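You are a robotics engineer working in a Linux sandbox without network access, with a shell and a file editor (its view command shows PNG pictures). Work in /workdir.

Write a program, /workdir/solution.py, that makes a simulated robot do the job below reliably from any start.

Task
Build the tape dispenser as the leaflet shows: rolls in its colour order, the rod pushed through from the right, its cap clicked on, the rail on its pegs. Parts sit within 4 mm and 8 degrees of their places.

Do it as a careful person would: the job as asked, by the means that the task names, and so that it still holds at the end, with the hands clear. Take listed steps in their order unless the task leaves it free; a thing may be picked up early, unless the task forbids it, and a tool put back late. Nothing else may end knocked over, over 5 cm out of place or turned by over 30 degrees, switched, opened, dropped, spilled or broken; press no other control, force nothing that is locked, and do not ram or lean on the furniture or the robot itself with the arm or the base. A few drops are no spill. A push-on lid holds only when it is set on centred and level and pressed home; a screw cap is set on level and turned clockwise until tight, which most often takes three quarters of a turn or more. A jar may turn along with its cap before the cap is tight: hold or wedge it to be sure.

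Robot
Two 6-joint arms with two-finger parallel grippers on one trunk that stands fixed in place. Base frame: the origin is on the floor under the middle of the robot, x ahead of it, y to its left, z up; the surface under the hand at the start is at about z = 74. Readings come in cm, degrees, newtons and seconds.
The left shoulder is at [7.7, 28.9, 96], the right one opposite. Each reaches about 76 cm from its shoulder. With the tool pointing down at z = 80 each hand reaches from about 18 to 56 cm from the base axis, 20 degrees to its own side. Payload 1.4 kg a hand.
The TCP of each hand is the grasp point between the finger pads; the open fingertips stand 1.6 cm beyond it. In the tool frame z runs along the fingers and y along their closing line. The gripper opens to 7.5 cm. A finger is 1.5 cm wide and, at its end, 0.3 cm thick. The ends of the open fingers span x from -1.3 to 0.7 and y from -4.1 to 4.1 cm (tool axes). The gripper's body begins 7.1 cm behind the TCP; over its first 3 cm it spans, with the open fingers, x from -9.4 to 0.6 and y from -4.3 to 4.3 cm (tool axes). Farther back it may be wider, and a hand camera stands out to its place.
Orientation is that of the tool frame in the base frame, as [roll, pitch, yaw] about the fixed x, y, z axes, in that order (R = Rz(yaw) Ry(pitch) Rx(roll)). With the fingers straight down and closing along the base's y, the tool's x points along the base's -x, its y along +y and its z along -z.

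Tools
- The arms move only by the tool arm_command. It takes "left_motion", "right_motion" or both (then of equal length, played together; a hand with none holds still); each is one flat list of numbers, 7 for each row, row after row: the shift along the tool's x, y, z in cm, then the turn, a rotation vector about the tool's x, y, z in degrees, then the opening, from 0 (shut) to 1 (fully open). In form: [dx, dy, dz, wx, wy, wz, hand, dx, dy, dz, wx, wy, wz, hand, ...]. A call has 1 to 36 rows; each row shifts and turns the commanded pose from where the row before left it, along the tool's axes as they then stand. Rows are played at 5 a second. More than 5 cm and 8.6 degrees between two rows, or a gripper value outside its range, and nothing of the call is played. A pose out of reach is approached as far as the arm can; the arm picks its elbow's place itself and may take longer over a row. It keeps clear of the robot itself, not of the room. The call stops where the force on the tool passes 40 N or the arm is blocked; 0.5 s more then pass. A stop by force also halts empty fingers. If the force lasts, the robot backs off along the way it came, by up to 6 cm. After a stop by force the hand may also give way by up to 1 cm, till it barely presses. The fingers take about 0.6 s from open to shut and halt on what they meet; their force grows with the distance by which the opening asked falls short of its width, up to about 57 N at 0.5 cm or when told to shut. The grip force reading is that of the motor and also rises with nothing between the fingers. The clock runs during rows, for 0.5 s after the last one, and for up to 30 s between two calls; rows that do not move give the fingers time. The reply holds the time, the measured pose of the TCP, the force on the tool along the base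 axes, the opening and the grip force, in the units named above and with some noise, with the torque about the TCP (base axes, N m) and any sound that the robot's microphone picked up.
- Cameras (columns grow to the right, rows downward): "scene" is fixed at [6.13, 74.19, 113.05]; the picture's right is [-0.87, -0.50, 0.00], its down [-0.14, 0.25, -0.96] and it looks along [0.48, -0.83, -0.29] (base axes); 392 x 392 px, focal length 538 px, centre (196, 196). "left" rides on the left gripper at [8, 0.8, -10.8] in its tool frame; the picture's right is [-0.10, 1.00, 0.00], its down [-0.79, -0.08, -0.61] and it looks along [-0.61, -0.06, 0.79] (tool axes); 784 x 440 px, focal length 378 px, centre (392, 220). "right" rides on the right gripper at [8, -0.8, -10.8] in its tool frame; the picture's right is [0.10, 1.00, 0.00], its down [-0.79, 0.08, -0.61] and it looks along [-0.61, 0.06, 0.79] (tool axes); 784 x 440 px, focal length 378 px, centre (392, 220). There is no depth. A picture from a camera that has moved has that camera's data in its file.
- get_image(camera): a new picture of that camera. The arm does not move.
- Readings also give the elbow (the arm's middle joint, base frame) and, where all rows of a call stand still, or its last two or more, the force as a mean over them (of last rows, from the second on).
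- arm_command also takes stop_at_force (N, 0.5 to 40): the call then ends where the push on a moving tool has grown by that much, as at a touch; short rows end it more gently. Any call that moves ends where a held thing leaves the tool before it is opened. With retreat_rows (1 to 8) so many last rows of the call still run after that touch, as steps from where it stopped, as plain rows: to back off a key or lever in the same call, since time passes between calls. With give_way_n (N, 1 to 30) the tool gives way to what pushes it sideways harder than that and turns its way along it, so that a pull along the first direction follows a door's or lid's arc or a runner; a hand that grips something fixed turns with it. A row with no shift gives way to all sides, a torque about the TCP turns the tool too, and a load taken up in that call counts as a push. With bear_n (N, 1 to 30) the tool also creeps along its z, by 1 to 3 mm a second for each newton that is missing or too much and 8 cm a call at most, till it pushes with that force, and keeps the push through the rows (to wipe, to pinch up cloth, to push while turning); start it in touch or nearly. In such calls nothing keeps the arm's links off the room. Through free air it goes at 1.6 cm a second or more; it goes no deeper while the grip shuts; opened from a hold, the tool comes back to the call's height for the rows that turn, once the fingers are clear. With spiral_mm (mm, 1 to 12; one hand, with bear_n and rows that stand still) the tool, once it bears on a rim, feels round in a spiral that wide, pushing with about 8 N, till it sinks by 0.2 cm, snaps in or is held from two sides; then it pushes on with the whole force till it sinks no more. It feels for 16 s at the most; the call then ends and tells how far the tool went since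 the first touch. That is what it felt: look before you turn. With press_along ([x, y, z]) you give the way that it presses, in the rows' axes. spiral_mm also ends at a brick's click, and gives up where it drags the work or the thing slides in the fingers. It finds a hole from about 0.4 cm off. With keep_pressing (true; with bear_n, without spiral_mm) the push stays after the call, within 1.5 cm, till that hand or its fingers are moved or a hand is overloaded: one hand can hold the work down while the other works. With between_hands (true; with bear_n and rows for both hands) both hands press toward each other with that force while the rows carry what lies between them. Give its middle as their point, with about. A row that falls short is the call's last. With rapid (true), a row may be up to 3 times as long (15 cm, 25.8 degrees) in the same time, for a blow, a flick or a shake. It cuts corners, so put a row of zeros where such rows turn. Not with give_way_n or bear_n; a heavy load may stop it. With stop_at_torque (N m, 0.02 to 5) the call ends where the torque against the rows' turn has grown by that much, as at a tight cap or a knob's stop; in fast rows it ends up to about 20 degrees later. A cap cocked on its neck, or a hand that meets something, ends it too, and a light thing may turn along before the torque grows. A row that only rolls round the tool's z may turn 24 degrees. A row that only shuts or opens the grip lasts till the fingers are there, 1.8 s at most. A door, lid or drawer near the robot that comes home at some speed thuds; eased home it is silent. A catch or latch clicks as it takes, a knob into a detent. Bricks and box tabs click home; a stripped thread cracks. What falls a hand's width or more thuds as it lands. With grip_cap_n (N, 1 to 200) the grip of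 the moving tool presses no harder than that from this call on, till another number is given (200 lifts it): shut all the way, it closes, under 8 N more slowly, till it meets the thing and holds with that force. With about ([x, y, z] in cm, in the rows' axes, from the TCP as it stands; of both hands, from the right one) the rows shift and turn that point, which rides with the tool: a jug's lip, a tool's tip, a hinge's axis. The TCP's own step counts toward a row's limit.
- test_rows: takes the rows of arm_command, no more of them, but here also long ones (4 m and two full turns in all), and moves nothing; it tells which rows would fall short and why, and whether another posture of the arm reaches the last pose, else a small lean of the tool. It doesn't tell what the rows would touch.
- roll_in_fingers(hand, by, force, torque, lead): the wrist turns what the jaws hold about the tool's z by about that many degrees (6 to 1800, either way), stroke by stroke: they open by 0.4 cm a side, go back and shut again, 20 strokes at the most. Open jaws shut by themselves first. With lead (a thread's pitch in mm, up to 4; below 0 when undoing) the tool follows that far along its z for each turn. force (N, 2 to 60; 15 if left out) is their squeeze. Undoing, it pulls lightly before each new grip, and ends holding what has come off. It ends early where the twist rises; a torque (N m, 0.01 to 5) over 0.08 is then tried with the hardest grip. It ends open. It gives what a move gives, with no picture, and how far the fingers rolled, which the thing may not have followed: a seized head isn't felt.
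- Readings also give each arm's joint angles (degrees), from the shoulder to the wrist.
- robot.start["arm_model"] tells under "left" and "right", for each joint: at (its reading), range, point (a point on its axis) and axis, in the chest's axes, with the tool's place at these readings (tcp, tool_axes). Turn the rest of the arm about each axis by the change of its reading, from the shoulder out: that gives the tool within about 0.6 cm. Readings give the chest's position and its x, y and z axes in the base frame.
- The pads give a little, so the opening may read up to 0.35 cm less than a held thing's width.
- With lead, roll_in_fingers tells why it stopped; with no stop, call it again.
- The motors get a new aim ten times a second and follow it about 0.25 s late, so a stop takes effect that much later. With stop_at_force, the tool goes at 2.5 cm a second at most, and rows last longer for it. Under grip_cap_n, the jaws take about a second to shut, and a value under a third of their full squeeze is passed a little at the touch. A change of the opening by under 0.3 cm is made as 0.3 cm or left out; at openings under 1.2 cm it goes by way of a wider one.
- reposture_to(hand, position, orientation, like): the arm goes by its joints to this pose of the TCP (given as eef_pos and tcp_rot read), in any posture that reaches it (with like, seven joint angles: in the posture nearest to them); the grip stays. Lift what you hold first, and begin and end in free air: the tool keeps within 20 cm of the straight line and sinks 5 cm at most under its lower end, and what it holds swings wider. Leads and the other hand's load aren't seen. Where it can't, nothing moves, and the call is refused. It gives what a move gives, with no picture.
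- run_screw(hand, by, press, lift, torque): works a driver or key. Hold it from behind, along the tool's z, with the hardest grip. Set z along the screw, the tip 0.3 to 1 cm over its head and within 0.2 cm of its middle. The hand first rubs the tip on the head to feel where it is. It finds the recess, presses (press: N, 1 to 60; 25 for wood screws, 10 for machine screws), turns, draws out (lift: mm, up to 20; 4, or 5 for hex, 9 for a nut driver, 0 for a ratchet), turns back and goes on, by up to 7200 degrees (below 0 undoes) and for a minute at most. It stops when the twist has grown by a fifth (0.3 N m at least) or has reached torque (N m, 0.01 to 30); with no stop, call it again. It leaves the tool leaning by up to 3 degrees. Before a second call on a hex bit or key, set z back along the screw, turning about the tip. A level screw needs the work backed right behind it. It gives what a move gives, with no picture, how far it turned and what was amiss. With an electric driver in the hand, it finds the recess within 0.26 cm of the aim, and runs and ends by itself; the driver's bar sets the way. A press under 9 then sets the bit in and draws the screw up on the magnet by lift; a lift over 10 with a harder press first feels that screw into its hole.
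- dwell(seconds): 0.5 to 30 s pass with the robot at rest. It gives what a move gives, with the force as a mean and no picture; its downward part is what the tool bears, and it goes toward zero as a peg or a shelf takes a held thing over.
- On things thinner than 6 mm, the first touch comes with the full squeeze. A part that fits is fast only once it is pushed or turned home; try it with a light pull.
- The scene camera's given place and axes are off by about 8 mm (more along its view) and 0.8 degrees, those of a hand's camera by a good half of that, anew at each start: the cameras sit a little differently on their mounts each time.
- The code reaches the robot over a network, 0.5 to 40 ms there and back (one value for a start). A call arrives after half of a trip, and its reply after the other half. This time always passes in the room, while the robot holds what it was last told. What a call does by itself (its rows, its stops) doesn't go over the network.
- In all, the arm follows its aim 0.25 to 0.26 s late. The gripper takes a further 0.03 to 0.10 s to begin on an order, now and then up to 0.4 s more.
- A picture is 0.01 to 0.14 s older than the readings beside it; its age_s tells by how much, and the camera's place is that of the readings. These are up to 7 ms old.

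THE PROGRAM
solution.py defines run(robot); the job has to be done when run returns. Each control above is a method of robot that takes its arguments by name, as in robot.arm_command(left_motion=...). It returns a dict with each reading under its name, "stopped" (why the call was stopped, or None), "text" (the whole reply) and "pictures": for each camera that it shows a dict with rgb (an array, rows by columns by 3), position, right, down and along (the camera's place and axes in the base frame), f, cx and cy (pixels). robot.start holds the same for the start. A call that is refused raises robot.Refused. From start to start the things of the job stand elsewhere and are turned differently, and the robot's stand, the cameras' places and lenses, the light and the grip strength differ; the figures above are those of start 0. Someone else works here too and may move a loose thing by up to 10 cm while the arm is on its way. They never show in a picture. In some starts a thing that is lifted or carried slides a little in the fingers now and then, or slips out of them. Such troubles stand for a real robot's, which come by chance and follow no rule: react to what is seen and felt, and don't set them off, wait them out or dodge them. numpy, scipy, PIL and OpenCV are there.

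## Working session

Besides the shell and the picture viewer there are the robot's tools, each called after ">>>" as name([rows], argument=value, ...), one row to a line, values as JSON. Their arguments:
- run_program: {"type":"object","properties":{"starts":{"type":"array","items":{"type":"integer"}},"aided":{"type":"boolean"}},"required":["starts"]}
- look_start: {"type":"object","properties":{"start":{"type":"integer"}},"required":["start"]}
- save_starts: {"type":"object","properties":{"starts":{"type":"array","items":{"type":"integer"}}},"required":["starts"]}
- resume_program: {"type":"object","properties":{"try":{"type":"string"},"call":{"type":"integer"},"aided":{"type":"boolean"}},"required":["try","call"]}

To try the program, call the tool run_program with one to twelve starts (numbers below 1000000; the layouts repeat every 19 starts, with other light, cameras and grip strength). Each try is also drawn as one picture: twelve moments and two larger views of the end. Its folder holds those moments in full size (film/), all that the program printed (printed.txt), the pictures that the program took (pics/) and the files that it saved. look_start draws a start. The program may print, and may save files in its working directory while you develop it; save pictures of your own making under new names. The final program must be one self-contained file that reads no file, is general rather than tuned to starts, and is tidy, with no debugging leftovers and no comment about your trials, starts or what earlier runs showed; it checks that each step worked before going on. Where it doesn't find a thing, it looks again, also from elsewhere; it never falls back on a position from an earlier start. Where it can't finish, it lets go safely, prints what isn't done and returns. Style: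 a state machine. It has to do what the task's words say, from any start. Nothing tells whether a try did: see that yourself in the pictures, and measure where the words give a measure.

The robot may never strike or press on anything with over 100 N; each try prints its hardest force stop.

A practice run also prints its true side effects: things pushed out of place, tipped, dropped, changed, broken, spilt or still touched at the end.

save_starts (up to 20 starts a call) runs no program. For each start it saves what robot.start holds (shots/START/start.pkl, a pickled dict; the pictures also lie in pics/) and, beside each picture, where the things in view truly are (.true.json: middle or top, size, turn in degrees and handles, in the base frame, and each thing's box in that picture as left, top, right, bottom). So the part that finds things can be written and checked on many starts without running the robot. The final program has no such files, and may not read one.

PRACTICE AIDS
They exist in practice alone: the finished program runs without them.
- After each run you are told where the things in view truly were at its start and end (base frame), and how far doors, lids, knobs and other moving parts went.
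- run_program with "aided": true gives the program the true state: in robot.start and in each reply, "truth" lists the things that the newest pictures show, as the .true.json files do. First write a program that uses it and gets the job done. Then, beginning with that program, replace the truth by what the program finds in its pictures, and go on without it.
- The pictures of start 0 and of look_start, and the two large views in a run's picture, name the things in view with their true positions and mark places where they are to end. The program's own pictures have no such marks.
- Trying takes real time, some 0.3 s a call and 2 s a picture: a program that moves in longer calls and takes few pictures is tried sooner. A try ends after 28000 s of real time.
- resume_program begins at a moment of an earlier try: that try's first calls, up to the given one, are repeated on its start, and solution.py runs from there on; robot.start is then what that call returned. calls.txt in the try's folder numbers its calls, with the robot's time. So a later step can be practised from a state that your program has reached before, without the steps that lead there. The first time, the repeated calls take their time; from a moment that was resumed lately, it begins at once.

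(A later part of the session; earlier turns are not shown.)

```bash
cd /workdir && cat src/e_parts.py src/d_fit.py
```

```text
# ---------------------------------------------------------------- the hand and the parts

OPEN = 7.5
FINGER_BACK = [(0.57, 0.3, 1.45), (0.57, 0.36, 0.92), (0.57, 0.6, -0.18), (0.57, 0.73, -0.88), (0.57, 0.95, -1.58),
               (0.57, 1.4, -2.58), (0.57, 1.8, -3.58), (0.57, 2.2, -4.58), (0.57, 2.42, -5.08)]
FINGER_BLADE = [(-0.68, 0.03, 1.5), (-1.08, 0.05, 1.12), (-1.53, 0.06, 0.59), (-2.18, 0.08, -0.03),
                (-2.73, 0.11, -0.73), (-3.38, 0.15, -1.38), (-4.08, 0.2, -2.23)]
FINGER = [[(x, y, z) for z, far, thick in levels for x, y in ((0.6, 0), (0.6, thick), (far, 0), (far, 0.3))]
          for levels in ([(1.6, -0.55, 0.3), (-1.2, -3.3, 0.8)],
                         [(-1.2, -3.3, 0.8), (-5.2, -7.0, 2.5), (-7.1, -9.4, 2.6)])]
FINGER_SOLIDS = {side: [Solid(np.array(points) * [1, side, 1]) for points in FINGER] for side in (1, -1)}
PALM = Solid(box((-9.4, 0.65), (-5.6, 5.6), (-10.5, -6.5)))
WRIST = Solid(apply(shift(x=-4.4) @ spin(X, 90), drum(3.8, -22, -10, 8)))
FOREARM = Solid(box((-26, 4), (-4, 4), (-5, 5)))
CAMERA = Solid(np.vstack([box((7.0, 10.2), (-2, 2), (-13.4, -10)), box((-2,), (-1, 1), (-13.4, -11.5))]))


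def finger_solids(tool, width):
    return [(solid, tool @ shift(y=side * width / 2)) for side in (1, -1) for solid in FINGER_SOLIDS[side]]


def hand_solids(tool, width):
    return finger_solids(tool, width) + [(PALM, tool), (WRIST, tool), (CAMERA, tool)]


def finger_outline(width):
    borders = []
    for side in (1, -1):
        back, blade = (np.array(path) * [1, side, 1] + side * width / 2 * Y for path in (FINGER_BACK, FINGER_BLADE))
        borders += [(back[::-side], X), (blade[::side], -side * Y)]
    return Shape("dark", [PALM.points - 9 * Z], borders=borders, spacing=0.15)


def bores(radius, half, sides=(1, -1)):
    return [(closed(ring(radius, side * half)[::side]), side * Y) for side in sides]


# Every part's frame has y along the rod and z up, as the part sits in the finished dispenser.
DECK, PITCH, AXIS_X, AXIS_Z, PEG_X, PEG_Y = 2.6, 3.42, 1.2, 5.12, -3.6, 7.5
TOP, ROLL_Z = AXIS_Z + 3.7, 5.02
SLOTS = PITCH * (2.5 - np.arange(6))
CRADLES = PITCH * (2 - np.arange(5))
ROD_SEAT, CAP_SEAT, RAIL_SEAT = shift(AXIS_X, -0.3, AXIS_Z), shift(AXIS_X, 9.95, AXIS_Z), shift(PEG_X, 0, DECK + 1.3)

# How far a part can be from where it is expected, along (cm) and about (degrees) its own axes.
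LEAN, HINGE = (0.12, 0.04, 0.1, 4, 0.5, 0.5), (0, 0, -3.1)   # a divider in its slot, and the point it leans about
STILL = (0.15, 0.15, 0, 0, 0, 0.7)                           # the base between two looks
THREADED = (0.1, 0.4, 0.15, 0.4, 0, 0.4)                     # the rod in the holes
CAPPED = (0.1, 0.5, 0.15, 4, 0, 2)                           # the cap on the rod
CARRIED = (0.3, 0.3, 0.3, 1.5, 0, 1.5)                       # the rod in the other hand
CRADLED = (0.15, 0.25, 0.15, 2, 0, 2)                        # a roll between its dividers
SEATED = (0.1, 0.2, 0.1, 1.5, 1, 0.5)                        # any other part that is in its place


def base_shape():
    wings = [[(AXIS_X + side * x, y + d, DECK + z) for x, z in ((0.9, 0), (2.25, 1.25), (2.47, 1.0), (1.5, 0))
              for d in (-1.25, 1.25)] for y in CRADLES for side in (1, -1)]
    pegs = [box((PEG_X - 0.3, PEG_X + 0.3), (y - 0.3, y + 0.3), (DECK, 4.1)) for y in (PEG_Y, -PEG_Y)]
    rim, foot = DECK + 0.07, 0.18
    tops = ([(-1.75, -8.7), (-1.75, 8.7)], [(-1.75, 10), (-4.8, 10), (-4.8, -10), (-1.75, -10)],
            [(4.15, -10), (4.8, -10), (4.8, 10), (4.15, 10)])
    borders = [([(x, y, rim) for x, y in path], Z) for path in tops] + [([(-4.8, 10, foot), (-4.8, -10, foot)], -X)]
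    for side in (1, -1):
        end = [(4.8, 10, rim), (4.8, 10, foot), (-4.8, 10, foot), (-4.8, 10, rim)]
        borders += [(np.array(end) * [side, side, 1], side * Y),
                    ([(AXIS_X + x * side, 10 * side, DECK - 0.02) for x in (2.9, -2.9)], Z)]
        borders += [([(AXIS_X + x * side, y + 0.35 * side, DECK) for x in (-0.8, 0.8)], Z) for y in SLOTS]
    return Shape("white", [box((-4.8, 4.8), (-10, 10), (0, DECK))] + wings + pegs, borders=borders)


def divider_shape():
    corner = 1.4 * np.array([(np.cos(a), np.sin(a)) for a in np.radians(np.arange(0, 91, 18))]) + (1.4, 2.3)
    body = [(side * x, y, z) for x, z in [*corner, (2.8, -3.7)] for side in (1, -1) for y in (-0.25, 0.25)]
    return Shape("wood", [body], outlined=[0], borders=bores(0.6, 0.25), spacing=0.15)


def roll_shape(colour):
    return Shape(colour, [drum(2.2, -1.25, 1.25, 32)], outlined=[0], borders=bores(1.67, 1.25), spacing=0.2)


BASE, DIVIDER = base_shape(), divider_shape()
CAP = Shape("red", [np.vstack([drum(1.2, -1.1, 0.95), ring(1.05, 1.1)])],
            outlined=[0], borders=bores(0.5, 1.1, [-1, -1]), spacing=0.1)
RAIL = Shape("wood", [box((-0.7, 0.7), (-9, 9), (-1.3, 1.3)), box((-0.15, 0.15), (-8.8, 8.8), (1.3, 1.7))],
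             outlined=[0])
ROD = Shape(("red", "steel"), [np.vstack([ring(1.05, -10.7), drum(1.2, -10.55, -8.52)]),
                               np.vstack([drum(0.5, -8.52, 10.1), ring(0.25, 10.7)])],
            outlined=[0, 1], spacing=0.2)
ROLL_COLOURS = ("pink", "yellow", "green", "blue", "purple")

# The ways in which each part can rest: its pose over the mat, the turns to try, and the error of such a guess.
HALF_TURN, FULL_TURN = np.arange(0, 180, 5), np.arange(0, 360, 5)
BASE_RESTS = [(shift(), HALF_TURN, (0.7, 0.7, 0, 0, 0, 4))]
DIVIDER_RESTS = [(shift(z=3.7), (0,), (0.8, 0.4, 0.03, 0.5, 0, 2)),
                 (shift(z=3.7), HALF_TURN[::3], (0.5, 0.4, 0.05, 5, 0, 6)),
                 (shift(z=0.25) @ spin(X, 90), FULL_TURN[::3], (0.4, 0.01, 0.4, 0.2, 8, 0.2)),
                 (shift(z=1.0) @ spin(X, 90), FULL_TURN[::3], (0.4, 0.4, 0.4, 6, 8, 6)),
                 (shift(z=4.0) @ spin(X, 90), FULL_TURN[::3], (0.4, 0.4, 0.4, 8, 8, 8)),
                 (shift(z=5.7), HALF_TURN[::3], (0.5, 0.5, 0.5, 12, 3, 6))]
ROLL_RESTS = [(shift(z=2.4), (0,), (0.8, 0.4, 0.08, 0, 0, 3)),
              (shift(z=2.25), HALF_TURN[::3], (0.5, 0.4, 0.1, 0, 0, 9)),
              (shift(z=1.25) @ spin(X, 90), (0,), (0.4, 0.05, 0.4, 1, 0, 1)),
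              (shift(z=2.2) @ spin(X, 90), (0,), (0.4, 0.5, 0.4, 15, 0, 15)),
              (shift(z=10.1) @ spin(X, 90), (0,), (0.4, 0.3, 0.4, 8, 0, 8))]
CAP_RESTS = [(shift(z=1.3), FULL_TURN[:18:3], (0.55, 0.4, 0.1, 0, 0, 12)),
             (shift(z=1.1) @ spin(X, 90), (0,), (0.4, 0.03, 0.4, 0, 0, 0))]
ROD_RESTS = [(shift(z=1.4), FULL_TURN, (0.5, 0.7, 0.02, 0.1, 0, 3)),
             (shift(z=0.87) @ spin(X, -2.1), FULL_TURN, (0.5, 0.7, 0.1, 1, 0, 3))]
RAIL_RESTS = [(shift(z=1.3), HALF_TURN, (0.5, 0.7, 0, 0, 0, 3)),
              (shift(z=0.7) @ spin(Y, 90), FULL_TURN, (0, 0.7, 0.5, 3, 0, 0))]


class Part:
    """A part and what is known of it: its pose on the board and, once built in, its seat on the base.

    Twins are the turns that leave it the same; guises those that leave its outline the same.
    `laid` tells in which of its rests it is put on the bare mat.
    """

    def __init__(self, name, shape, rests, twins=(), guises=(), rack=None, laid=0):
        self.name, self.shape, self.rests, self.laid = name, shape, rests, rests[laid]
        self.rack = rack and box((-rack[0], rack[0]), (-rack[1], rack[1]), (0, rack[2]))
        self.twins, self.guises = [shift(), *twins], [shift(), *guises]
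        self.pose, self.spread, self.seat, self.place, self.round = None, None, None, None, False

    def alike(self):
        """The poses that it may as well be said to have."""
        if self.round and abs(self.pose[2, 1]) > 0.7:
            return [self.pose @ spin(Y, angle) for angle in range(0, 360, 30)]
        return [(levelled(self.pose) if self.round else self.pose) @ twin for twin in self.twins]


# ---------------------------------------------------------------- fitting outlines

def along_path(points, spacing):
    """Evenly spaced points of a polyline, with its direction at each."""
    points = np.asarray(points, float)
    steps = np.diff(points, axis=0)
    lengths = np.maximum(np.linalg.norm(steps, axis=1), 1e-9)
    ends = np.cumsum(lengths)
    count = max(int(ends[-1] / spacing), 1)
    at = (np.arange(count) + 0.5) * ends[-1] / count
    i = np.searchsorted(ends, at)
    directions = steps[i] / lengths[i, None]
    return points[i + 1] - directions * (ends[i] - at)[:, None], directions


def closed(points):
    return np.vstack([points, points[:1]])


class Shape:
    """A rigid part: convex bodies, and borders of its faces that show as edges.

    A border is a polyline and its face's normal; the face lies to the left of it. The colour
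    is one for all, or one for each outlined body.
    """

    def __init__(self, colour, bodies, outlined=(), borders=(), spacing=0.3):
        self.colours, self.spacing = (colour,) if isinstance(colour, str) else colour, spacing
        self.solids = [Solid(points) for points in bodies]
        self.outlined = [self.solids[i] for i in outlined]
        self.points = np.vstack([solid.points for solid in self.solids])
        self.borders = np.zeros((0, 4, 3))
        for path, normal in borders:
            points, directions = along_path(path, spacing)
            normals = np.tile(np.asarray(normal, float), (len(points), 1))
            rows = np.stack([points, directions, np.cross(normals, directions), normals], 1)
            self.borders = np.vstack([self.borders, rows])

    def at(self, pose):
        return [(solid, pose) for solid in self.solids]

    def edges(self, view, pose, others):
        """Visible edge points in the part's frame, their outward picture normals and their body (-1 on borders)."""
        eye = apply(inverse(pose), view.pose[:3, 3])
        sight = eye - self.borders[:, 0]
        facing = (sight * self.borders[:, 3]).sum(1) > 0.15 * np.linalg.norm(sight, axis=1)
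        rows = [self.borders[facing, :3]]
        for solid in self.outlined:
            corners = view.project(apply(pose, solid.points)).astype(np.float32)
            hull = cv2.convexHull(corners, returnPoints=False).ravel()
            points, directions = along_path(closed(solid.points[hull]), self.spacing)
            rows.append(np.stack([points, directions, solid.centre - points], 1))
        points, directions, inward = np.vstack(rows).transpose(1, 0, 2)
        body = np.repeat(np.arange(len(rows)) - 1, [len(row) for row in rows])
        uv, ahead, within = (view.project(apply(pose, points + 0.01 * d)) for d in (0, directions, inward))
        normals = (ahead - uv)[:, ::-1] * [1, -1]
        normals /= np.maximum(np.linalg.norm(normals, axis=1, keepdims=True), 1e-9)
        normals *= -np.sign(((within - uv) * normals).sum(1, keepdims=True))
        keep = view.inside(uv, 6) & (apply(inverse(view.pose) @ pose, points)[:, 2] > 2)
        if "steel" in self.colours:   # its underside mirrors the mat
            keep &= (body != self.colours.index("steel")) | (points * (1, 0, 1) @ pose[2, :3] > -0.2)
        if keep.any():
            world = apply(pose, points[keep])
            keep[keep] = ~view.hidden(world, others) & ~view.hidden(world, self.at(pose), -0.03, fingers=False)
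        return points[keep], normals[keep], body[keep]


def edge_candidates(view, colours, uv, normals, body, reach):
    """Offsets along the normals at which the picture has an edge of that material, and their scores."""
    t = np.arange(-reach - 4, reach + 5)
    line = uv[:, None] + t[:, None] * normals[:, None]
    beside = 1.2 * normals[:, None, ::-1] * [1, -1]
    rgb = sum(sample(view.raw, line + k * beside) for k in (-1, 0, 1)) * view.gain / 3
    material = np.choose(body.clip(0, len(colours) - 1)[:, None], [view.likeness(c, line) for c in colours])
    material = np.maximum(material, 0.25 * view.likeness("glare", line))

    def moved(values, *offsets):
        return sum(values[:, 4 + k:len(t) - 4 + k] for k in offsets) / len(offsets)

    slope = np.zeros(rgb.shape[:2])
    slope[:, 1:-1] = np.linalg.norm(rgb[:, 2:] - rgb[:, :-2], axis=2)
    before, here, after = (moved(slope, k) for k in (-1, 0, 1))
    step = np.linalg.norm(moved(rgb, 2, 3) - moved(rgb, -2, -3), axis=2)
    contrast = np.minimum(2 * here, step) / (moved(rgb, 0).mean(2) + 40)
    score = contrast ** 2 / (contrast ** 2 + 0.2 ** 2) * (0.15 + 0.85 * moved(material, -3, -4))
    score *= 1 - 0.5 * (body >= 0)[:, None] * moved(material, 3, 4)
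    score *= (here >= before) & (here > after) & view.inside(line[:, 4:-4], 5)
    bend = np.maximum(2 * here - before - after, 1e-6).clip(np.abs(after - before))
    return t[4:-4] + 0.5 * (after - before) / bend, score


class Fit:
    """The pose at which a shape's edges match the pictures best, near an expected pose.

    The spread holds the expected error along (cm) and about (degrees) the shape's own axes through the pivot.
    Of the `count` edge points in sight, `support` is the share that the pictures bear out.
    """

    def __init__(self, shape, expected, spread, views, others=(), pivot=(0, 0, 0)):
        self.shape, self.views, self.others, self.pivot = shape, views, others, np.array(pivot, float)
        self.scale = np.r_[spread[:3], np.radians(spread[3:])]
        self.pose, self.state = expected, np.zeros(6)
        self.support, self.count = 0.0, 0
        if self.measure(None):
            self.guess()
            self.refine((3, 2))
        if self.measure(6):
            self.refine((2, 1.3, 1))
        if self.measure(4):
            self.refine((1, 0.8, 0.8))
            self.count, self.support = len(self.J), float((self.matches(1.2)[1] > 0.2).mean())

    @property
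    def sure(self):
        return self.count > 25 and self.support > 0.6

    def measure(self, reach):
        found = []
        for view in self.views:
            points, normals, body = self.shape.edges(view, self.pose, self.others)
            if len(points):
                T = inverse(view.pose) @ self.pose
                local = apply(T, points)
                pull = np.c_[normals, -(normals * local[:, :2]).sum(1) / local[:, 2]]
                pull = pull * view.f / local[:, 2:] @ T[:3, :3]
                J = np.c_[pull, np.cross(points - self.pivot, pull)] * self.scale
                found.append((view, view.project(apply(self.pose, points)), normals, body, J))
        if sum(len(f[1]) for f in found) < 8:
            return False
        self.J, self.step = np.vstack([f[4] for f in found]), np.zeros(6)
        self.reach = reach or int(np.clip(2.5 * np.percentile(np.linalg.norm(self.J, axis=1), 80), 6, 45))
        candidates = [edge_candidates(f[0], self.shape.colours, *f[1:4], self.reach) for f in found]
        self.offsets, self.scores = (np.vstack(c) for c in zip(*candidates))
        return True

    def guess(self):
        """Random search over the whole spread, narrowing round the best matches."""
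        random, few = np.random.default_rng(0), slice(None, None, 1 + len(self.J) // 250)
        J, scores, rows = self.J[few], self.scores[few], np.arange(len(self.J[few]))
        best, width = np.zeros((1, 6)), 1.2
        for blur in (self.reach / 7, self.reach / 12, self.reach / 20, 0):
            blur = max(blur, 1.2)
            shifts = np.arange(-int(2.5 * blur), int(2.5 * blur) + 1)
            padded = np.pad(scores, ((0, 0), (len(shifts), len(shifts))))
            profile = np.max([np.roll(padded, k, 1) * np.exp(-0.5 * (k / blur) ** 2) for k in shifts], axis=0)
            parents = best[random.integers(len(best), size=1500)]
            tried = np.vstack([best, parents + width * random.normal(size=parents.shape)])
            tried *= self.scale > 0
            columns = np.rint(tried @ J.T + self.reach + len(shifts)).astype(int).clip(0, profile.shape[1] - 1)
            merit = profile[rows, columns].mean(1) - 0.006 * (tried ** 2).sum(1)
            best, width = tried[np.argsort(-merit)[:12]], width / 2.5
        self.step = best[0]

    def matches(self, width):
        misses = self.offsets - (self.J @ self.step)[:, None]
        value = self.scores * np.exp(-0.5 * (misses / width) ** 2)
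        rows, best = np.arange(len(value)), value.argmax(1)
        return self.offsets[rows, best], value[rows, best]

    def refine(self, widths):
        for width in widths:
            targets, weights = self.matches(width)
            weighted = self.J.T * weights * 0.5
            self.step = np.linalg.solve(weighted @ self.J + np.eye(6), weighted @ targets - self.state)
        move = self.step * self.scale
        self.pose = self.pose @ frame(turn(move[3:]), move[:3] + self.pivot) @ shift(*-self.pivot)
        self.state = self.state + self.step
```

```bash
cd /workdir && cat src/j_job.py
```

```text
# ---------------------------------------------------------------- the job

# Stations of the left hand, mirrored for the right: distance from the robot, place along the board, yaw and pitch.
BEARINGS = ((26, 26, 0, -5), (27, 34, 0, -5), (27, 18, 10, 0), (32, 38, 0, 0), (30, 42, -20, 0))
SURVEY = ((25, 8, -15, 0), (33, 18, -90, 0), (37, 33, -15, -10), (32, 42, -90, -5), (26, 28, 0, -5))
SEARCH = ((22, 14, -40, -20), (36, 8, 0, -10), (36, 24, -30, -10), (24, 36, 20, -15))
ROD_SHOWN = shift(0, -21, 2) @ ROD_SEAT
SITE_YAW = -5   # spares the right wrist while it holds the rod far out


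class Job(Hands):
    """One method for each state."""

    def __init__(self, robot):
        super().__init__(robot)
        self.robot, self.start, self.order = robot, robot.start, None
        self.based = self.homed = self.clicked = self.checked = False
        self.drag, self.faults = 0.0, []
        self.head_grasp = Grasp(0, self.right, pinch((0, -10, -0.4), 90, 40, -12), 2.4, 4.0)
        self.cap_grasp = Grasp(0, self.left, pinch((0, 0.3, -0.4), -90, 45), 2.4, 4.0)

    def get_bearings(self):
        """Ties both hand cameras to the board."""
        for arm in self.arms:
            arm.find_mount(View(self.start["pictures"][arm.hand]))
        self.lookouts = []
        for arm in self.arms:
            for x, y, yaw, pitch in BEARINGS:
                pose = shift(x, y * arm.side, 99) @ tool_axes(yaw * arm.side, pitch)
                arm.swing(arm.kin.inverse(pose), opening=0 if arm.mount is not None else OPEN)
                view = self.look(arm)
                if view.fixed:
                    self.lookouts.append(view)
                    break
            else:
                raise Trouble("the %s camera does not find the board" % arm.hand)
        return "survey"

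    def roaming(self):
        """The arms that hold nothing that is built in, or too long to be swung about."""
        return [arm for arm in self.arms if not arm.load or arm.load.seat is None and arm.load is not self.rod]

    def survey(self):
        """Looks over the whole board with the free hands and finds every part."""
        views, self.lookouts = self.lookouts, []
        for arm in self.roaming():
            self.park(arm)
        for stations, least, margin in ((SURVEY, 0.6, 0), (SEARCH, 0.5, 10)):
            for arm in self.roaming():
                for x, y, yaw, pitch in stations:
                    point = shift(self.spot(x, 0)[0, 3], y * arm.side, 24 if arm.load else 20)
                    with contextlib.suppress(Trouble):
                        posture = self.nearest(arm, point @ tool_axes(yaw * arm.side, pitch))
                        self.travel(arm, posture, None if arm.load else 0)
                        views += [view for view in [self.look(arm)] if view.fixed]
                self.park(arm)
            self.check_parts(views)
            self.search(views, least, margin)
            if not self.lost():
                break
        else:
            raise Trouble("the %s is not to be seen" % self.lost()[0].name)
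        self.racks = self.racks or [(Solid(part.rack), flat(*part.pose[:2, 3], yaw_of(part.pose)))
                                    for part in self.parts if part.rack is not None]

    def read_leaflet(self):
        """Reads the colour order from the leaflet behind the board."""
        stations = (self.right, -14, 30), (self.right, -20, 26), (self.left, -6, 30), (self.left, 10, 34)
        for arm, y, distance in stations:
            self.watch(arm, (24, y, 6), 0, 35, distance, shift())
            self.order = leaflet_order(self.look(arm))
            self.park(arm)
            if self.order:
                return
        raise Trouble("the leaflet cannot be read")

    def check_parts(self, views):
        """Forgets every loose part that is not where it was, or where it was last meant to sit."""
        for part in self.parts:
            loose = part.seat is None or part is self.cap and not self.clicked
            if loose and all(arm.load is not part for arm in self.arms):
                try:
                    if part.seat is None and part.place is not None and self.base.pose is not None:
                        self.check_seat(part, part.place, views)
                    elif part.pose is not None:
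                        self.relocate(part, views)
                except Trouble:
                    part.pose = part.seat = part.place = None
                    self.set_base(self.base.pose)

    def site_cost(self, pose):
        """How ill a place suits the work on the base."""
        x, y, _ = apply(inverse(self.left.cal.robot), pose[:3, 3])
        block = BASE.at(pose)[:1]
        room = clearance(block, self.bodies([self.base, self.rail]), 2.5)
        blocked = clearance(block, RAIL.at(self.rail.pose)) < 2.5
        awkward = ((x - 32) / 4) ** 2 + ((y - 2.5) / 2.5) ** 2 + ((yaw_of(pose) - SITE_YAW) / 3) ** 2
        return awkward + (2.5 - room) ** 3 + 1.5 * blocked

    def place_base(self):
        """Brings the base square before the robot with its pegs in front; tells whether it is there."""
        sites = [self.spot(x, y, SITE_YAW) for x in range(28, 40) for y in range(0, 9)]
        costs = [self.site_cost(site) for site in sites]
        site = sites[np.argmin(costs)]
        good = self.site_cost(self.base.pose) < min(costs) + 1.2
        block = BASE.at(self.base.pose if good else site)[:1]
        note("site", site[:3, 3], min(costs), self.site_cost(self.base.pose))  #dev
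        if clearance(block, RAIL.at(self.rail.pose)) < (1.8 if good else 2.5):
            spots = self.free_spots(self.rail, range(22, 46, 2), range(-30, 40, 4), (0, 180), 3.5)
            goals = [(np.dot(apart(pose, self.rail.pose), (0.03, 0.003)) + 0.1 * max(pose[0, 3] - site[0, 3], 0), pose)
                     for pose in spots if clearance(block, RAIL.at(pose), 4) >= 3.5]
            self.convey(self.rail, self.handles(self.rail), sorted(goals, key=first)[:30], 30)
        elif not good:
            self.convey(self.base, self.handles(self.base), [(0, site)], 200)
        else:
            self.based = True

    def set_divider(self):
        """Stands the nearest divider in the rightmost free slot."""
        slot = min(y for y in SLOTS if not any(d.seat is not None and abs(d.seat[1, 3] - y) < 1 for d in self.dividers))
        part = min((d for d in self.dividers if d.seat is None), key=lambda d: d.pose[1, 3])
        seat = shift(AXIS_X, slot, AXIS_Z)
        over = shift(z=3.1) @ seat
        grasps = [Grasp(abs(pitch - 20) / 30, self.left, pinch((0, 0, 0.5), -90, pitch), 5.6, 7.0)
                  for pitch in (5, 20)]
        grasps += [Grasp(9, self.left, pinch((0, 0.2, 1), -90, 52), 5.6, 7.2)]   # for one that lies flat
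        grasp = self.choose(part, grasps, [self.base.pose @ seat])
        arm = grasp.arm
        self.take(part, grasp, 30, 2.5)
        self.travel(arm, arm.joints(self.base.pose @ shift(z=0.5) @ over @ grasp.tool))
        for _ in range(3):
            self.poise(arm, lambda: self.base.pose @ over, box((-2.8, 2.8), (0,), (-3.7, 0)), (0.1, 0.08, 0.3))
            if self.guide(arm, [shift(z=-0.15) @ seat], 2.5)[2] < 0.7:
                break
            self.guide(arm, [over], 3)
        else:
            raise Trouble("the divider does not go into its slot")
        self.let_go(arm, 5)
        self.check_seat(part, seat, [self.look(arm)])

    def set_roll(self):
        """Opens the gap between two loose dividers with a corner of the next roll, and lowers it into its cradle."""
        part, y = next((roll, y) for colour, y in zip(self.order[::-1], CRADLES[::-1]) for roll in self.rolls
                       if roll.name.startswith(colour) and roll.seat is None)

        def cornered(aside, height, tilt):
            return shift(AXIS_X, y + aside, TOP + height) @ spin(X, tilt) @ shift(0, 1.25, 2.2)

        over, low = cornered(-0.45, 0.7, 20), cornered(-1.25, -3.3, 0)
        grasps = [Grasp(abs(pitch - 8) / 30, self.right, pinch((0, 0, 1.35), 0, pitch), 2.5, 4.2)
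                  for pitch in (-5, 8, 20, 35)]
        grasp = self.choose(part, grasps, [self.base.pose @ over, self.base.pose @ low])
        arm = grasp.arm
        self.take(part, grasp, 15, 2.5)
        self.travel(arm, arm.joints(self.base.pose @ shift(z=0.7) @ over @ grasp.tool))
        for push in (2.1, 2.4, 2.7):
            self.poise(arm, lambda: self.base.pose @ over, [(0, -1.25, -2.2)], (0.25, 0.15, 0.25))
            opening = [cornered(-0.45, -0.55, 20), cornered(0.2 - push, -0.55, 20),
                       cornered(-push, -0.55, 0), cornered(-push, -1.3, 0)]
            if self.guide(arm, opening, 2.5)[2] < 0.6 and self.guide(arm, [cornered(-1.25, -2, 0), low], 2.5)[2] < 0.6:
                break
            arm.line(shift(z=TOP + 3.5 - (arm.pose @ arm.hold)[2, 3]) @ arm.pose)
        else:
            raise Trouble("the %s does not go between its dividers" % part.name)
        self.let_go(arm, 3)
        self.check_seat(part, shift(AXIS_X, y, ROLL_Z), [self.look(arm)])

    def row(self):
        """The built-in dividers from right to left."""
        return sorted(self.dividers, key=lambda part: part.place[1, 3])

    def take_rod(self):
        """The left hand holds the rod while the right changes from a grasp that reaches it to one that threads it."""
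        if self.left.load is not self.rod:
            grasps = [Grasp((20 - pitch + roll) / 40, self.right, pinch((0, -9.8, -0.5), 90, pitch, roll), 2.4, 4.0)
                      for pitch in (0, 10, 20) for roll in (0, 10)]
            grasp = self.choose(self.rod, grasps, [self.base.pose @ ROD_SHOWN])
            self.take(self.rod, grasp, 200, 3)
            self.travel(self.right, self.right.joints(self.base.pose @ ROD_SHOWN @ grasp.tool))
            self.sight_load(self.right, [self.look(self.right)])
            self.rod.spread = CARRIED
            self.seize(self.rod, Grasp(0, self.left, pinch((0, 7.5, -0.9), -90, 25), 1.0, 3.5), 200)
        if self.right.load:
            self.let_go(self.right, 3)
        self.seize(self.rod, self.head_grasp, 200)
        self.let_go(self.left, 3)

    def aim_rod(self):
        """Lines the rod up with the holes and feels its tip into the first."""
        arm, divider, before = self.right, self.row()[0], shift(y=-20.6) @ ROD_SEAT
        self.travel(arm, arm.joints(self.base.pose @ shift(0, -1, 0.5) @ before @ inverse(arm.hold)))
        for height in (0, 0.18, -0.18):
            self.watch(self.left, (AXIS_X, -10, AXIS_Z), -10, 20, 22)
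            self.poise(arm, lambda: self.base.pose @ shift(divider.seat[0, 3] - AXIS_X, 0, height) @ before,
                       [(0, 10.7, 0), (0, -9.7, 0)], [(0.12, 0.4, 0.12), (0.3, 0.4, 0.3)], 1.5 * Y, self.left)
            tru(self, "poised")  #dev
            if self.drive_rod(-18.5, divider, 4, height=height).short < 0.45:
                break
            self.guide(arm, [before], 3)
            self.let_go(self.left, 2.8)
        else:
            raise Trouble("the rod misses the first hole")
        self.rod.seat, self.rod.place, self.rod.spread = inverse(self.base.pose) @ self.rod.pose, ROD_SEAT, THREADED

    def steady(self, part):
        """Pinches a built-in divider by its top, which stands it upright."""
        arm = self.left
        grasp = Grasp(0, arm, pinch((0, 0, 2.5), 0, 10), 0.5, 3.0)
        if arm.load is not part:
            if arm.load:
                self.let_go(arm, 2.8)
            self.travel(arm, arm.joints(self.base.pose @ shift(z=2.8) @ part.place @ grasp.tool), grasp.opening)
            self.track_base([self.look(arm)])
            upright = self.base.pose @ part.place
            lean = (apply(part.pose, 4.5 * Z) - apply(upright, 4.5 * Z))[:2]
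            self.close_on(part, grasp, upright @ grasp.tool, shift(*lean, 2.8), 200)
            tru(self, "steady")  #dev

    def bear(self, arm, seat, sign=1):
        """A push, or pull, along the rod by the hand that holds its head or its cap."""
        middle = apply(arm.hold, (0, -9.7 if arm.load is self.rod else 0, 0))
        return Push(arm, self.base.pose @ seat @ inverse(arm.hold), middle, -sign * arm.side * self.base.pose[:3, 1])

    def sight_hands(self):
        """Looks where the base and the held parts have got to."""
        self.track_base([self.look(arm, free=not arm.load) for arm in self.arms])
        for arm in self.arms:
            if arm.load:
                self.check_grip(arm)
        tru(self, "relaxed")  #dev
        note("rod at", difference(self.base.pose @ ROD_SEAT, self.rod.pose) * [1, 1, 1, 57, 57, 57])  #dev

    def drive_rod(self, depth, divider, most, known=0.0, height=-0.05):
        """Moves the rod to so far beyond its seat while the left hand bears down on a divider, and so on the base."""
        self.steady(divider)
        sign = np.sign(depth - self.rod_depth())
        down = self.base.pose[:3, :3] @ unit(np.array([0, -0.3 * sign, -1]))
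        weight = Weight(self.left, self.left.pose, self.left.hold[:3, 3], down)
        press = Press(self.bear(self.right, shift(z=height) @ ROD_SEAT, sign), weight, 4)
        press.close(sign * depth, 1.5, most, known)
        self.sight_hands()
        return press

    def rod_depth(self):
        return (inverse(self.base.pose @ ROD_SEAT) @ self.rod.pose)[1, 3]

    def holes_passed(self):
        return int((SLOTS < ROD_SEAT[1, 3] + self.rod_depth() + 9.8).sum())

    def push_rod(self):
        """Pushes the rod through one more hole. It sits tight, and would lever a loose divider out of its slot."""
        self.hold_end(self.rod)
        passed, row = self.holes_passed(), self.row()
        depth, most = SLOTS[-1 - passed] + 1.7 - 10.7 - ROD_SEAT[1, 3], self.drag + 6 if passed else 26
        for divider in (row[max(passed - 1, 0)], row[passed]):
            press = self.drive_rod(depth, divider, most, self.drag)
            if self.holes_passed() > passed:
                self.drag = self.drag if passed else press.force
                return
            if passed:
                self.drive_rod(depth - 2.8, divider, most)
        raise Trouble("the rod does not go through a hole")

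    def home_rod(self):
        """Pushes the rod a little too far, since drawing it back rights the divider that it has dragged over."""
        self.hold_end(self.rod)
        for extra in (2, 5):
            self.drive_rod(0.55, self.row()[4], self.drag + extra, self.drag)
            if self.rod_depth() > -0.15:
                break
        else:
            raise Trouble("the rod does not go home")
        for _ in range(2):
            if self.rod_depth() > 0.12:
                self.right.line(shift(*-(0.1 + self.rod_depth()) * self.base.pose[:3, 1]) @ self.right.pose, free=False)
                self.sight_hands()
        self.let_go(self.right, 3)
        self.let_go(self.left, 3)
        self.homed = True

    def headroom(self, arm, seat):
        """How far short of its seat the load must stop for the fingers to stay off the outer dividers."""
        outer = [body for y in SLOTS[[0, -1]] for body in DIVIDER.at(shift(AXIS_X, y, AXIS_Z))]
        return next(short for short in np.arange(0, 8, 0.1) if short > 7.8 or clearance(
            finger_solids(shift(y=arm.side * short) @ seat @ inverse(arm.hold), arm.width), outer, 0.1) >= 0.1)

    def hold_end(self, part):
        """Takes the built-in rod by its head, or its cap, with the hand leaning away from the dividers."""
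        grasp = self.head_grasp if part is self.rod else self.cap_grasp
        arm = grasp.arm
        if arm.load is part and self.headroom(arm, part.place) < 0.45:
            return
        if arm.load:
            self.let_go(arm, 3)
        self.seize(part, grasp, 200 if part is self.rod else 50)

    def rod_end(self):
        """The pose of the cap when it is home on the rod, as the rod lies in the last hole."""
        x, _, z = self.row()[-1].seat[:3, 3]
        return shift(x, CAP_SEAT[1, 3] + self.rod_depth(), z)

    def set_cap(self):
        """Slides the cap onto the rod's tip."""
        grasps = [Grasp(abs(36 - pitch) / 20, self.left, pinch((0, 0.35, pitch / 100 - 0.5), -90, pitch), 2.4, 4.0)
                  for pitch in (32, 36)]
        grasp = self.choose(self.cap, grasps, [self.base.pose @ CAP_SEAT])
        arm, before = grasp.arm, shift(y=2.4)
        self.hold_end(self.rod)
        self.take(self.cap, grasp, 50, 3)
        self.travel(arm, arm.joints(self.base.pose @ shift(0, 2.5, 0.5) @ before @ self.rod_end() @ grasp.tool))
        for aside in (shift(x, 0, z) for x, z in ((0, 0.1), (0, 0.35), (0, -0.2), (0.3, 0.1), (-0.3, 0.1))):
            self.poise(arm, lambda: self.base.pose @ before @ aside @ self.rod_end(), [(0, -1.1, 0)],
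                       (0.08, 0.3, 0.08), -1.5 * Y)
            tru(self, "poised")  #dev
            depth = -max(self.headroom(arm, CAP_SEAT) - 0.5 - self.rod_depth(), 0.2)
            if self.press_cap(aside @ self.rod_end(), depth, 10).short < 0.7:
                break
            self.guide(arm, [before @ self.rod_end()], 3)
        else:
            raise Trouble("the cap does not slide onto the rod")
        self.cap.seat, self.cap.place, self.cap.spread = inverse(self.base.pose) @ self.cap.pose, CAP_SEAT, CAPPED

    def press_cap(self, seat, depth, most):
        press = Press(self.bear(self.left, seat), self.bear(self.right, shift(y=self.rod_depth()) @ ROD_SEAT))
        press.close(depth, 1.4, most)
        self.clicked = press.snapped
        self.sight_hands()
        return press

    def click_cap(self):
        """Presses cap and head toward each other till the cap is heard to click."""
        self.hold_end(self.rod)
        self.hold_end(self.cap)
        self.press_cap(self.rod_end(), 1.5, 32)
        if not self.clicked:
            raise Trouble("the cap does not click")

    def set_rail(self):
        """Lowers the rail onto its pegs, watched from the side by the other hand."""
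        grasps = [Grasp(pitch / 30, arm, pinch((0, -y * arm.side, 0.55), -90 * arm.side, pitch), 1.4, 3.0)
                  for arm in self.arms for pitch, y in ((5, 0.5), (15, 1.25))]
        grasp = self.choose(self.rail, grasps, [self.base.pose @ RAIL_SEAT])
        arm, watcher, over = grasp.arm, self.other(grasp.arm), shift(z=1.9) @ RAIL_SEAT
        self.take(self.rail, grasp, 40, 2.5)
        self.travel(arm, arm.joints(self.base.pose @ shift(-1.5, 0, 1) @ over @ grasp.tool))
        self.watch(watcher, (PEG_X, PEG_Y * watcher.side, 4), -55 * watcher.side, 35, 25)
        holes = box((0,), (-PEG_Y, PEG_Y), (-1.3,))
        self.poise(arm, lambda: self.base.pose @ over, holes, (0.08, 0.08, 0.25), watcher=watcher)
        tru(self, "poised")  #dev
        self.guide(arm, [shift(z=0.2) @ RAIL_SEAT], 2)
        tru(self, "down")  #dev
        push = Push(arm, self.base.pose @ RAIL_SEAT @ inverse(arm.hold), arm.hold[:3, 3], -Z)
        for most in (4, 10, 18):
            Press(push).close(0.5, 2, most)
            if push.depth > -0.35:
                break
        else:
            self.guide(arm, [over], 3)
            raise Trouble("the rail does not go onto its pegs")
        self.let_go(arm, 4, 2.0)
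        self.check_seat(self.rail, RAIL_SEAT, [self.look(arm), self.look(watcher)])
        self.checked = False

    def misplaced(self, arm):
        """Measures from above all that is built in, and tells which parts are not seen to sit in their places."""
        self.watch(arm, (-0.3, 0, AXIS_Z), 0, 5, 25)
        views, parts = [self.look(arm)], set()
        self.track_base(views)
        tru(self, "inspect")  #dev
        for part in self.parts:
            if part.seat is not None:
                fit = self.fit_seat(part, views)
                far, angle = apart(self.base.pose @ part.place, fit.pose)
                note("final", part.name, difference(self.base.pose @ part.place, fit.pose) * [1, 1, 1, 57, 57, 57], fit.support, fit.count)  #dev
                if fit.support > 0.5 and part in self.rolls:
                    self.book(part, fit.pose)
                if fit.support < 0.5 or far > 0.4 or angle > 8:
                    parts.add(part)
        return parts

    def askew(self, divider):
        """Whether a divider leans, or has let a roll stray toward it."""
        gap = min(abs(roll.seat[1, 3] - divider.place[1, 3]) for roll in self.rolls)
        return apart(divider.seat, divider.place)[1] > 2.5 or gap < PITCH / 2 - 0.3

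    def inspect(self):
        """Stands leaning dividers upright, which centres the rolls too; what one camera doubts, the other looks at."""
        for arm in self.arms:
            if arm.load:
                self.let_go(arm, 4)
        self.park(self.right)
        untouched, doubtful = self.row(), self.misplaced(self.left)
        while any(map(self.askew, untouched)):
            divider = next(filter(self.askew, untouched))
            untouched.remove(divider)
            self.steady(divider)
            self.let_go(self.left, 2.8)
            doubtful = self.misplaced(self.left)
        self.park(self.left)
        if doubtful:
            doubtful &= self.misplaced(self.right)
            self.park(self.right)
        self.faults = ["the %s is not seen to sit in its place" % part.name for part in self.parts if part in doubtful]
        self.checked = True

    def lift_clear(self, arm):
        if self.height(arm, arm.q) < 10:
            arm.line(shift(z=10.5 - self.height(arm, arm.q)) @ arm.pose)

    def recover(self):
        """Frees the hands of what is lost or built in, but for a rod that needs support, and lifts them clear."""
        for arm in self.arms:
            if arm.load and not self.holds(arm):
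                if arm.load.seat is None and self.other(arm).load is not arm.load:
                    arm.load.pose = None
                arm.load = None
                arm.grip(arm.grasp.opening)
        for arm in self.arms:
            if arm.load and arm.load.seat is not None and (arm.load is not self.rod or self.homed):
                self.let_go(arm, 4)
        if self.left.load and self.left.load is self.right.load:
            self.let_go(self.left, 4)
        for arm in self.roaming():
            self.lift_clear(arm)
        return "survey"

    def give_up(self):
        """Sets down what the hands still carry, and lifts them clear."""
        for arm in self.arms:
            try:
                if arm.load and arm.load.seat is None:
                    self.put_down(arm)
            except (Trouble, self.robot.Refused) as trouble:
                print("put_down: %s" % trouble)
            try:
                if arm.load:
                    self.let_go(arm, 4)
                self.lift_clear(arm)
            except (Trouble, self.robot.Refused) as trouble:
                print("lift_clear: %s" % trouble)

    def next_state(self):
        if not self.order:
            return "read_leaflet"
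        if not self.based:
            return "place_base"
        for state, parts in (("set_divider", self.dividers), ("set_roll", self.rolls)):
            if any(part.seat is None for part in parts):
                return state
        if self.rod.seat is None:
            ready = self.right.load is self.rod and self.right.grasp is self.head_grasp and not self.left.load
            return "aim_rod" if ready else "take_rod"
        if not self.homed:
            return "push_rod" if self.holes_passed() < 5 else "home_rod"
        if self.cap.seat is None:
            return "set_cap"
        if not self.clicked:
            return "click_cap"
        if not self.checked:
            return "inspect"
        return "set_rail" if self.rail.seat is None else None

    def undone(self):
        steps = ["the %s is not built in" % part.name for part in self.parts[1:] if part.seat is None]
        steps += ["the rod is not home"] * (not self.homed) + ["the cap is not clicked on"] * (not self.clicked)
        return list(dict.fromkeys(steps + self.faults))

    def run(self, state="get_bearings"):
        """Goes from state to state till all is done, or till one stage has taken too many tries."""
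        tries = collections.Counter()
        while state:
            checkpoint(self, state)  #dev
            stage = sum(part.seat is not None for part in self.parts)
            tries[stage] += 1
            if tries[stage] > 32 or tries[stage, "troubles"] > 6:
                self.give_up()
                break
            try:
                state = getattr(self, state)() or self.next_state()
            except (Trouble, self.robot.Refused) as trouble:
                note("TROUBLE", state, trouble)  #dev
                print("%s: %s" % (state, trouble))
                tries[stage, "troubles"] += 1
                state = "recover" if state != "get_bearings" else state
        print("Not done: %s." % "; ".join(self.undone()) if self.undone() else "The dispenser is built.")


def run(robot):
    Job(robot).run()
```

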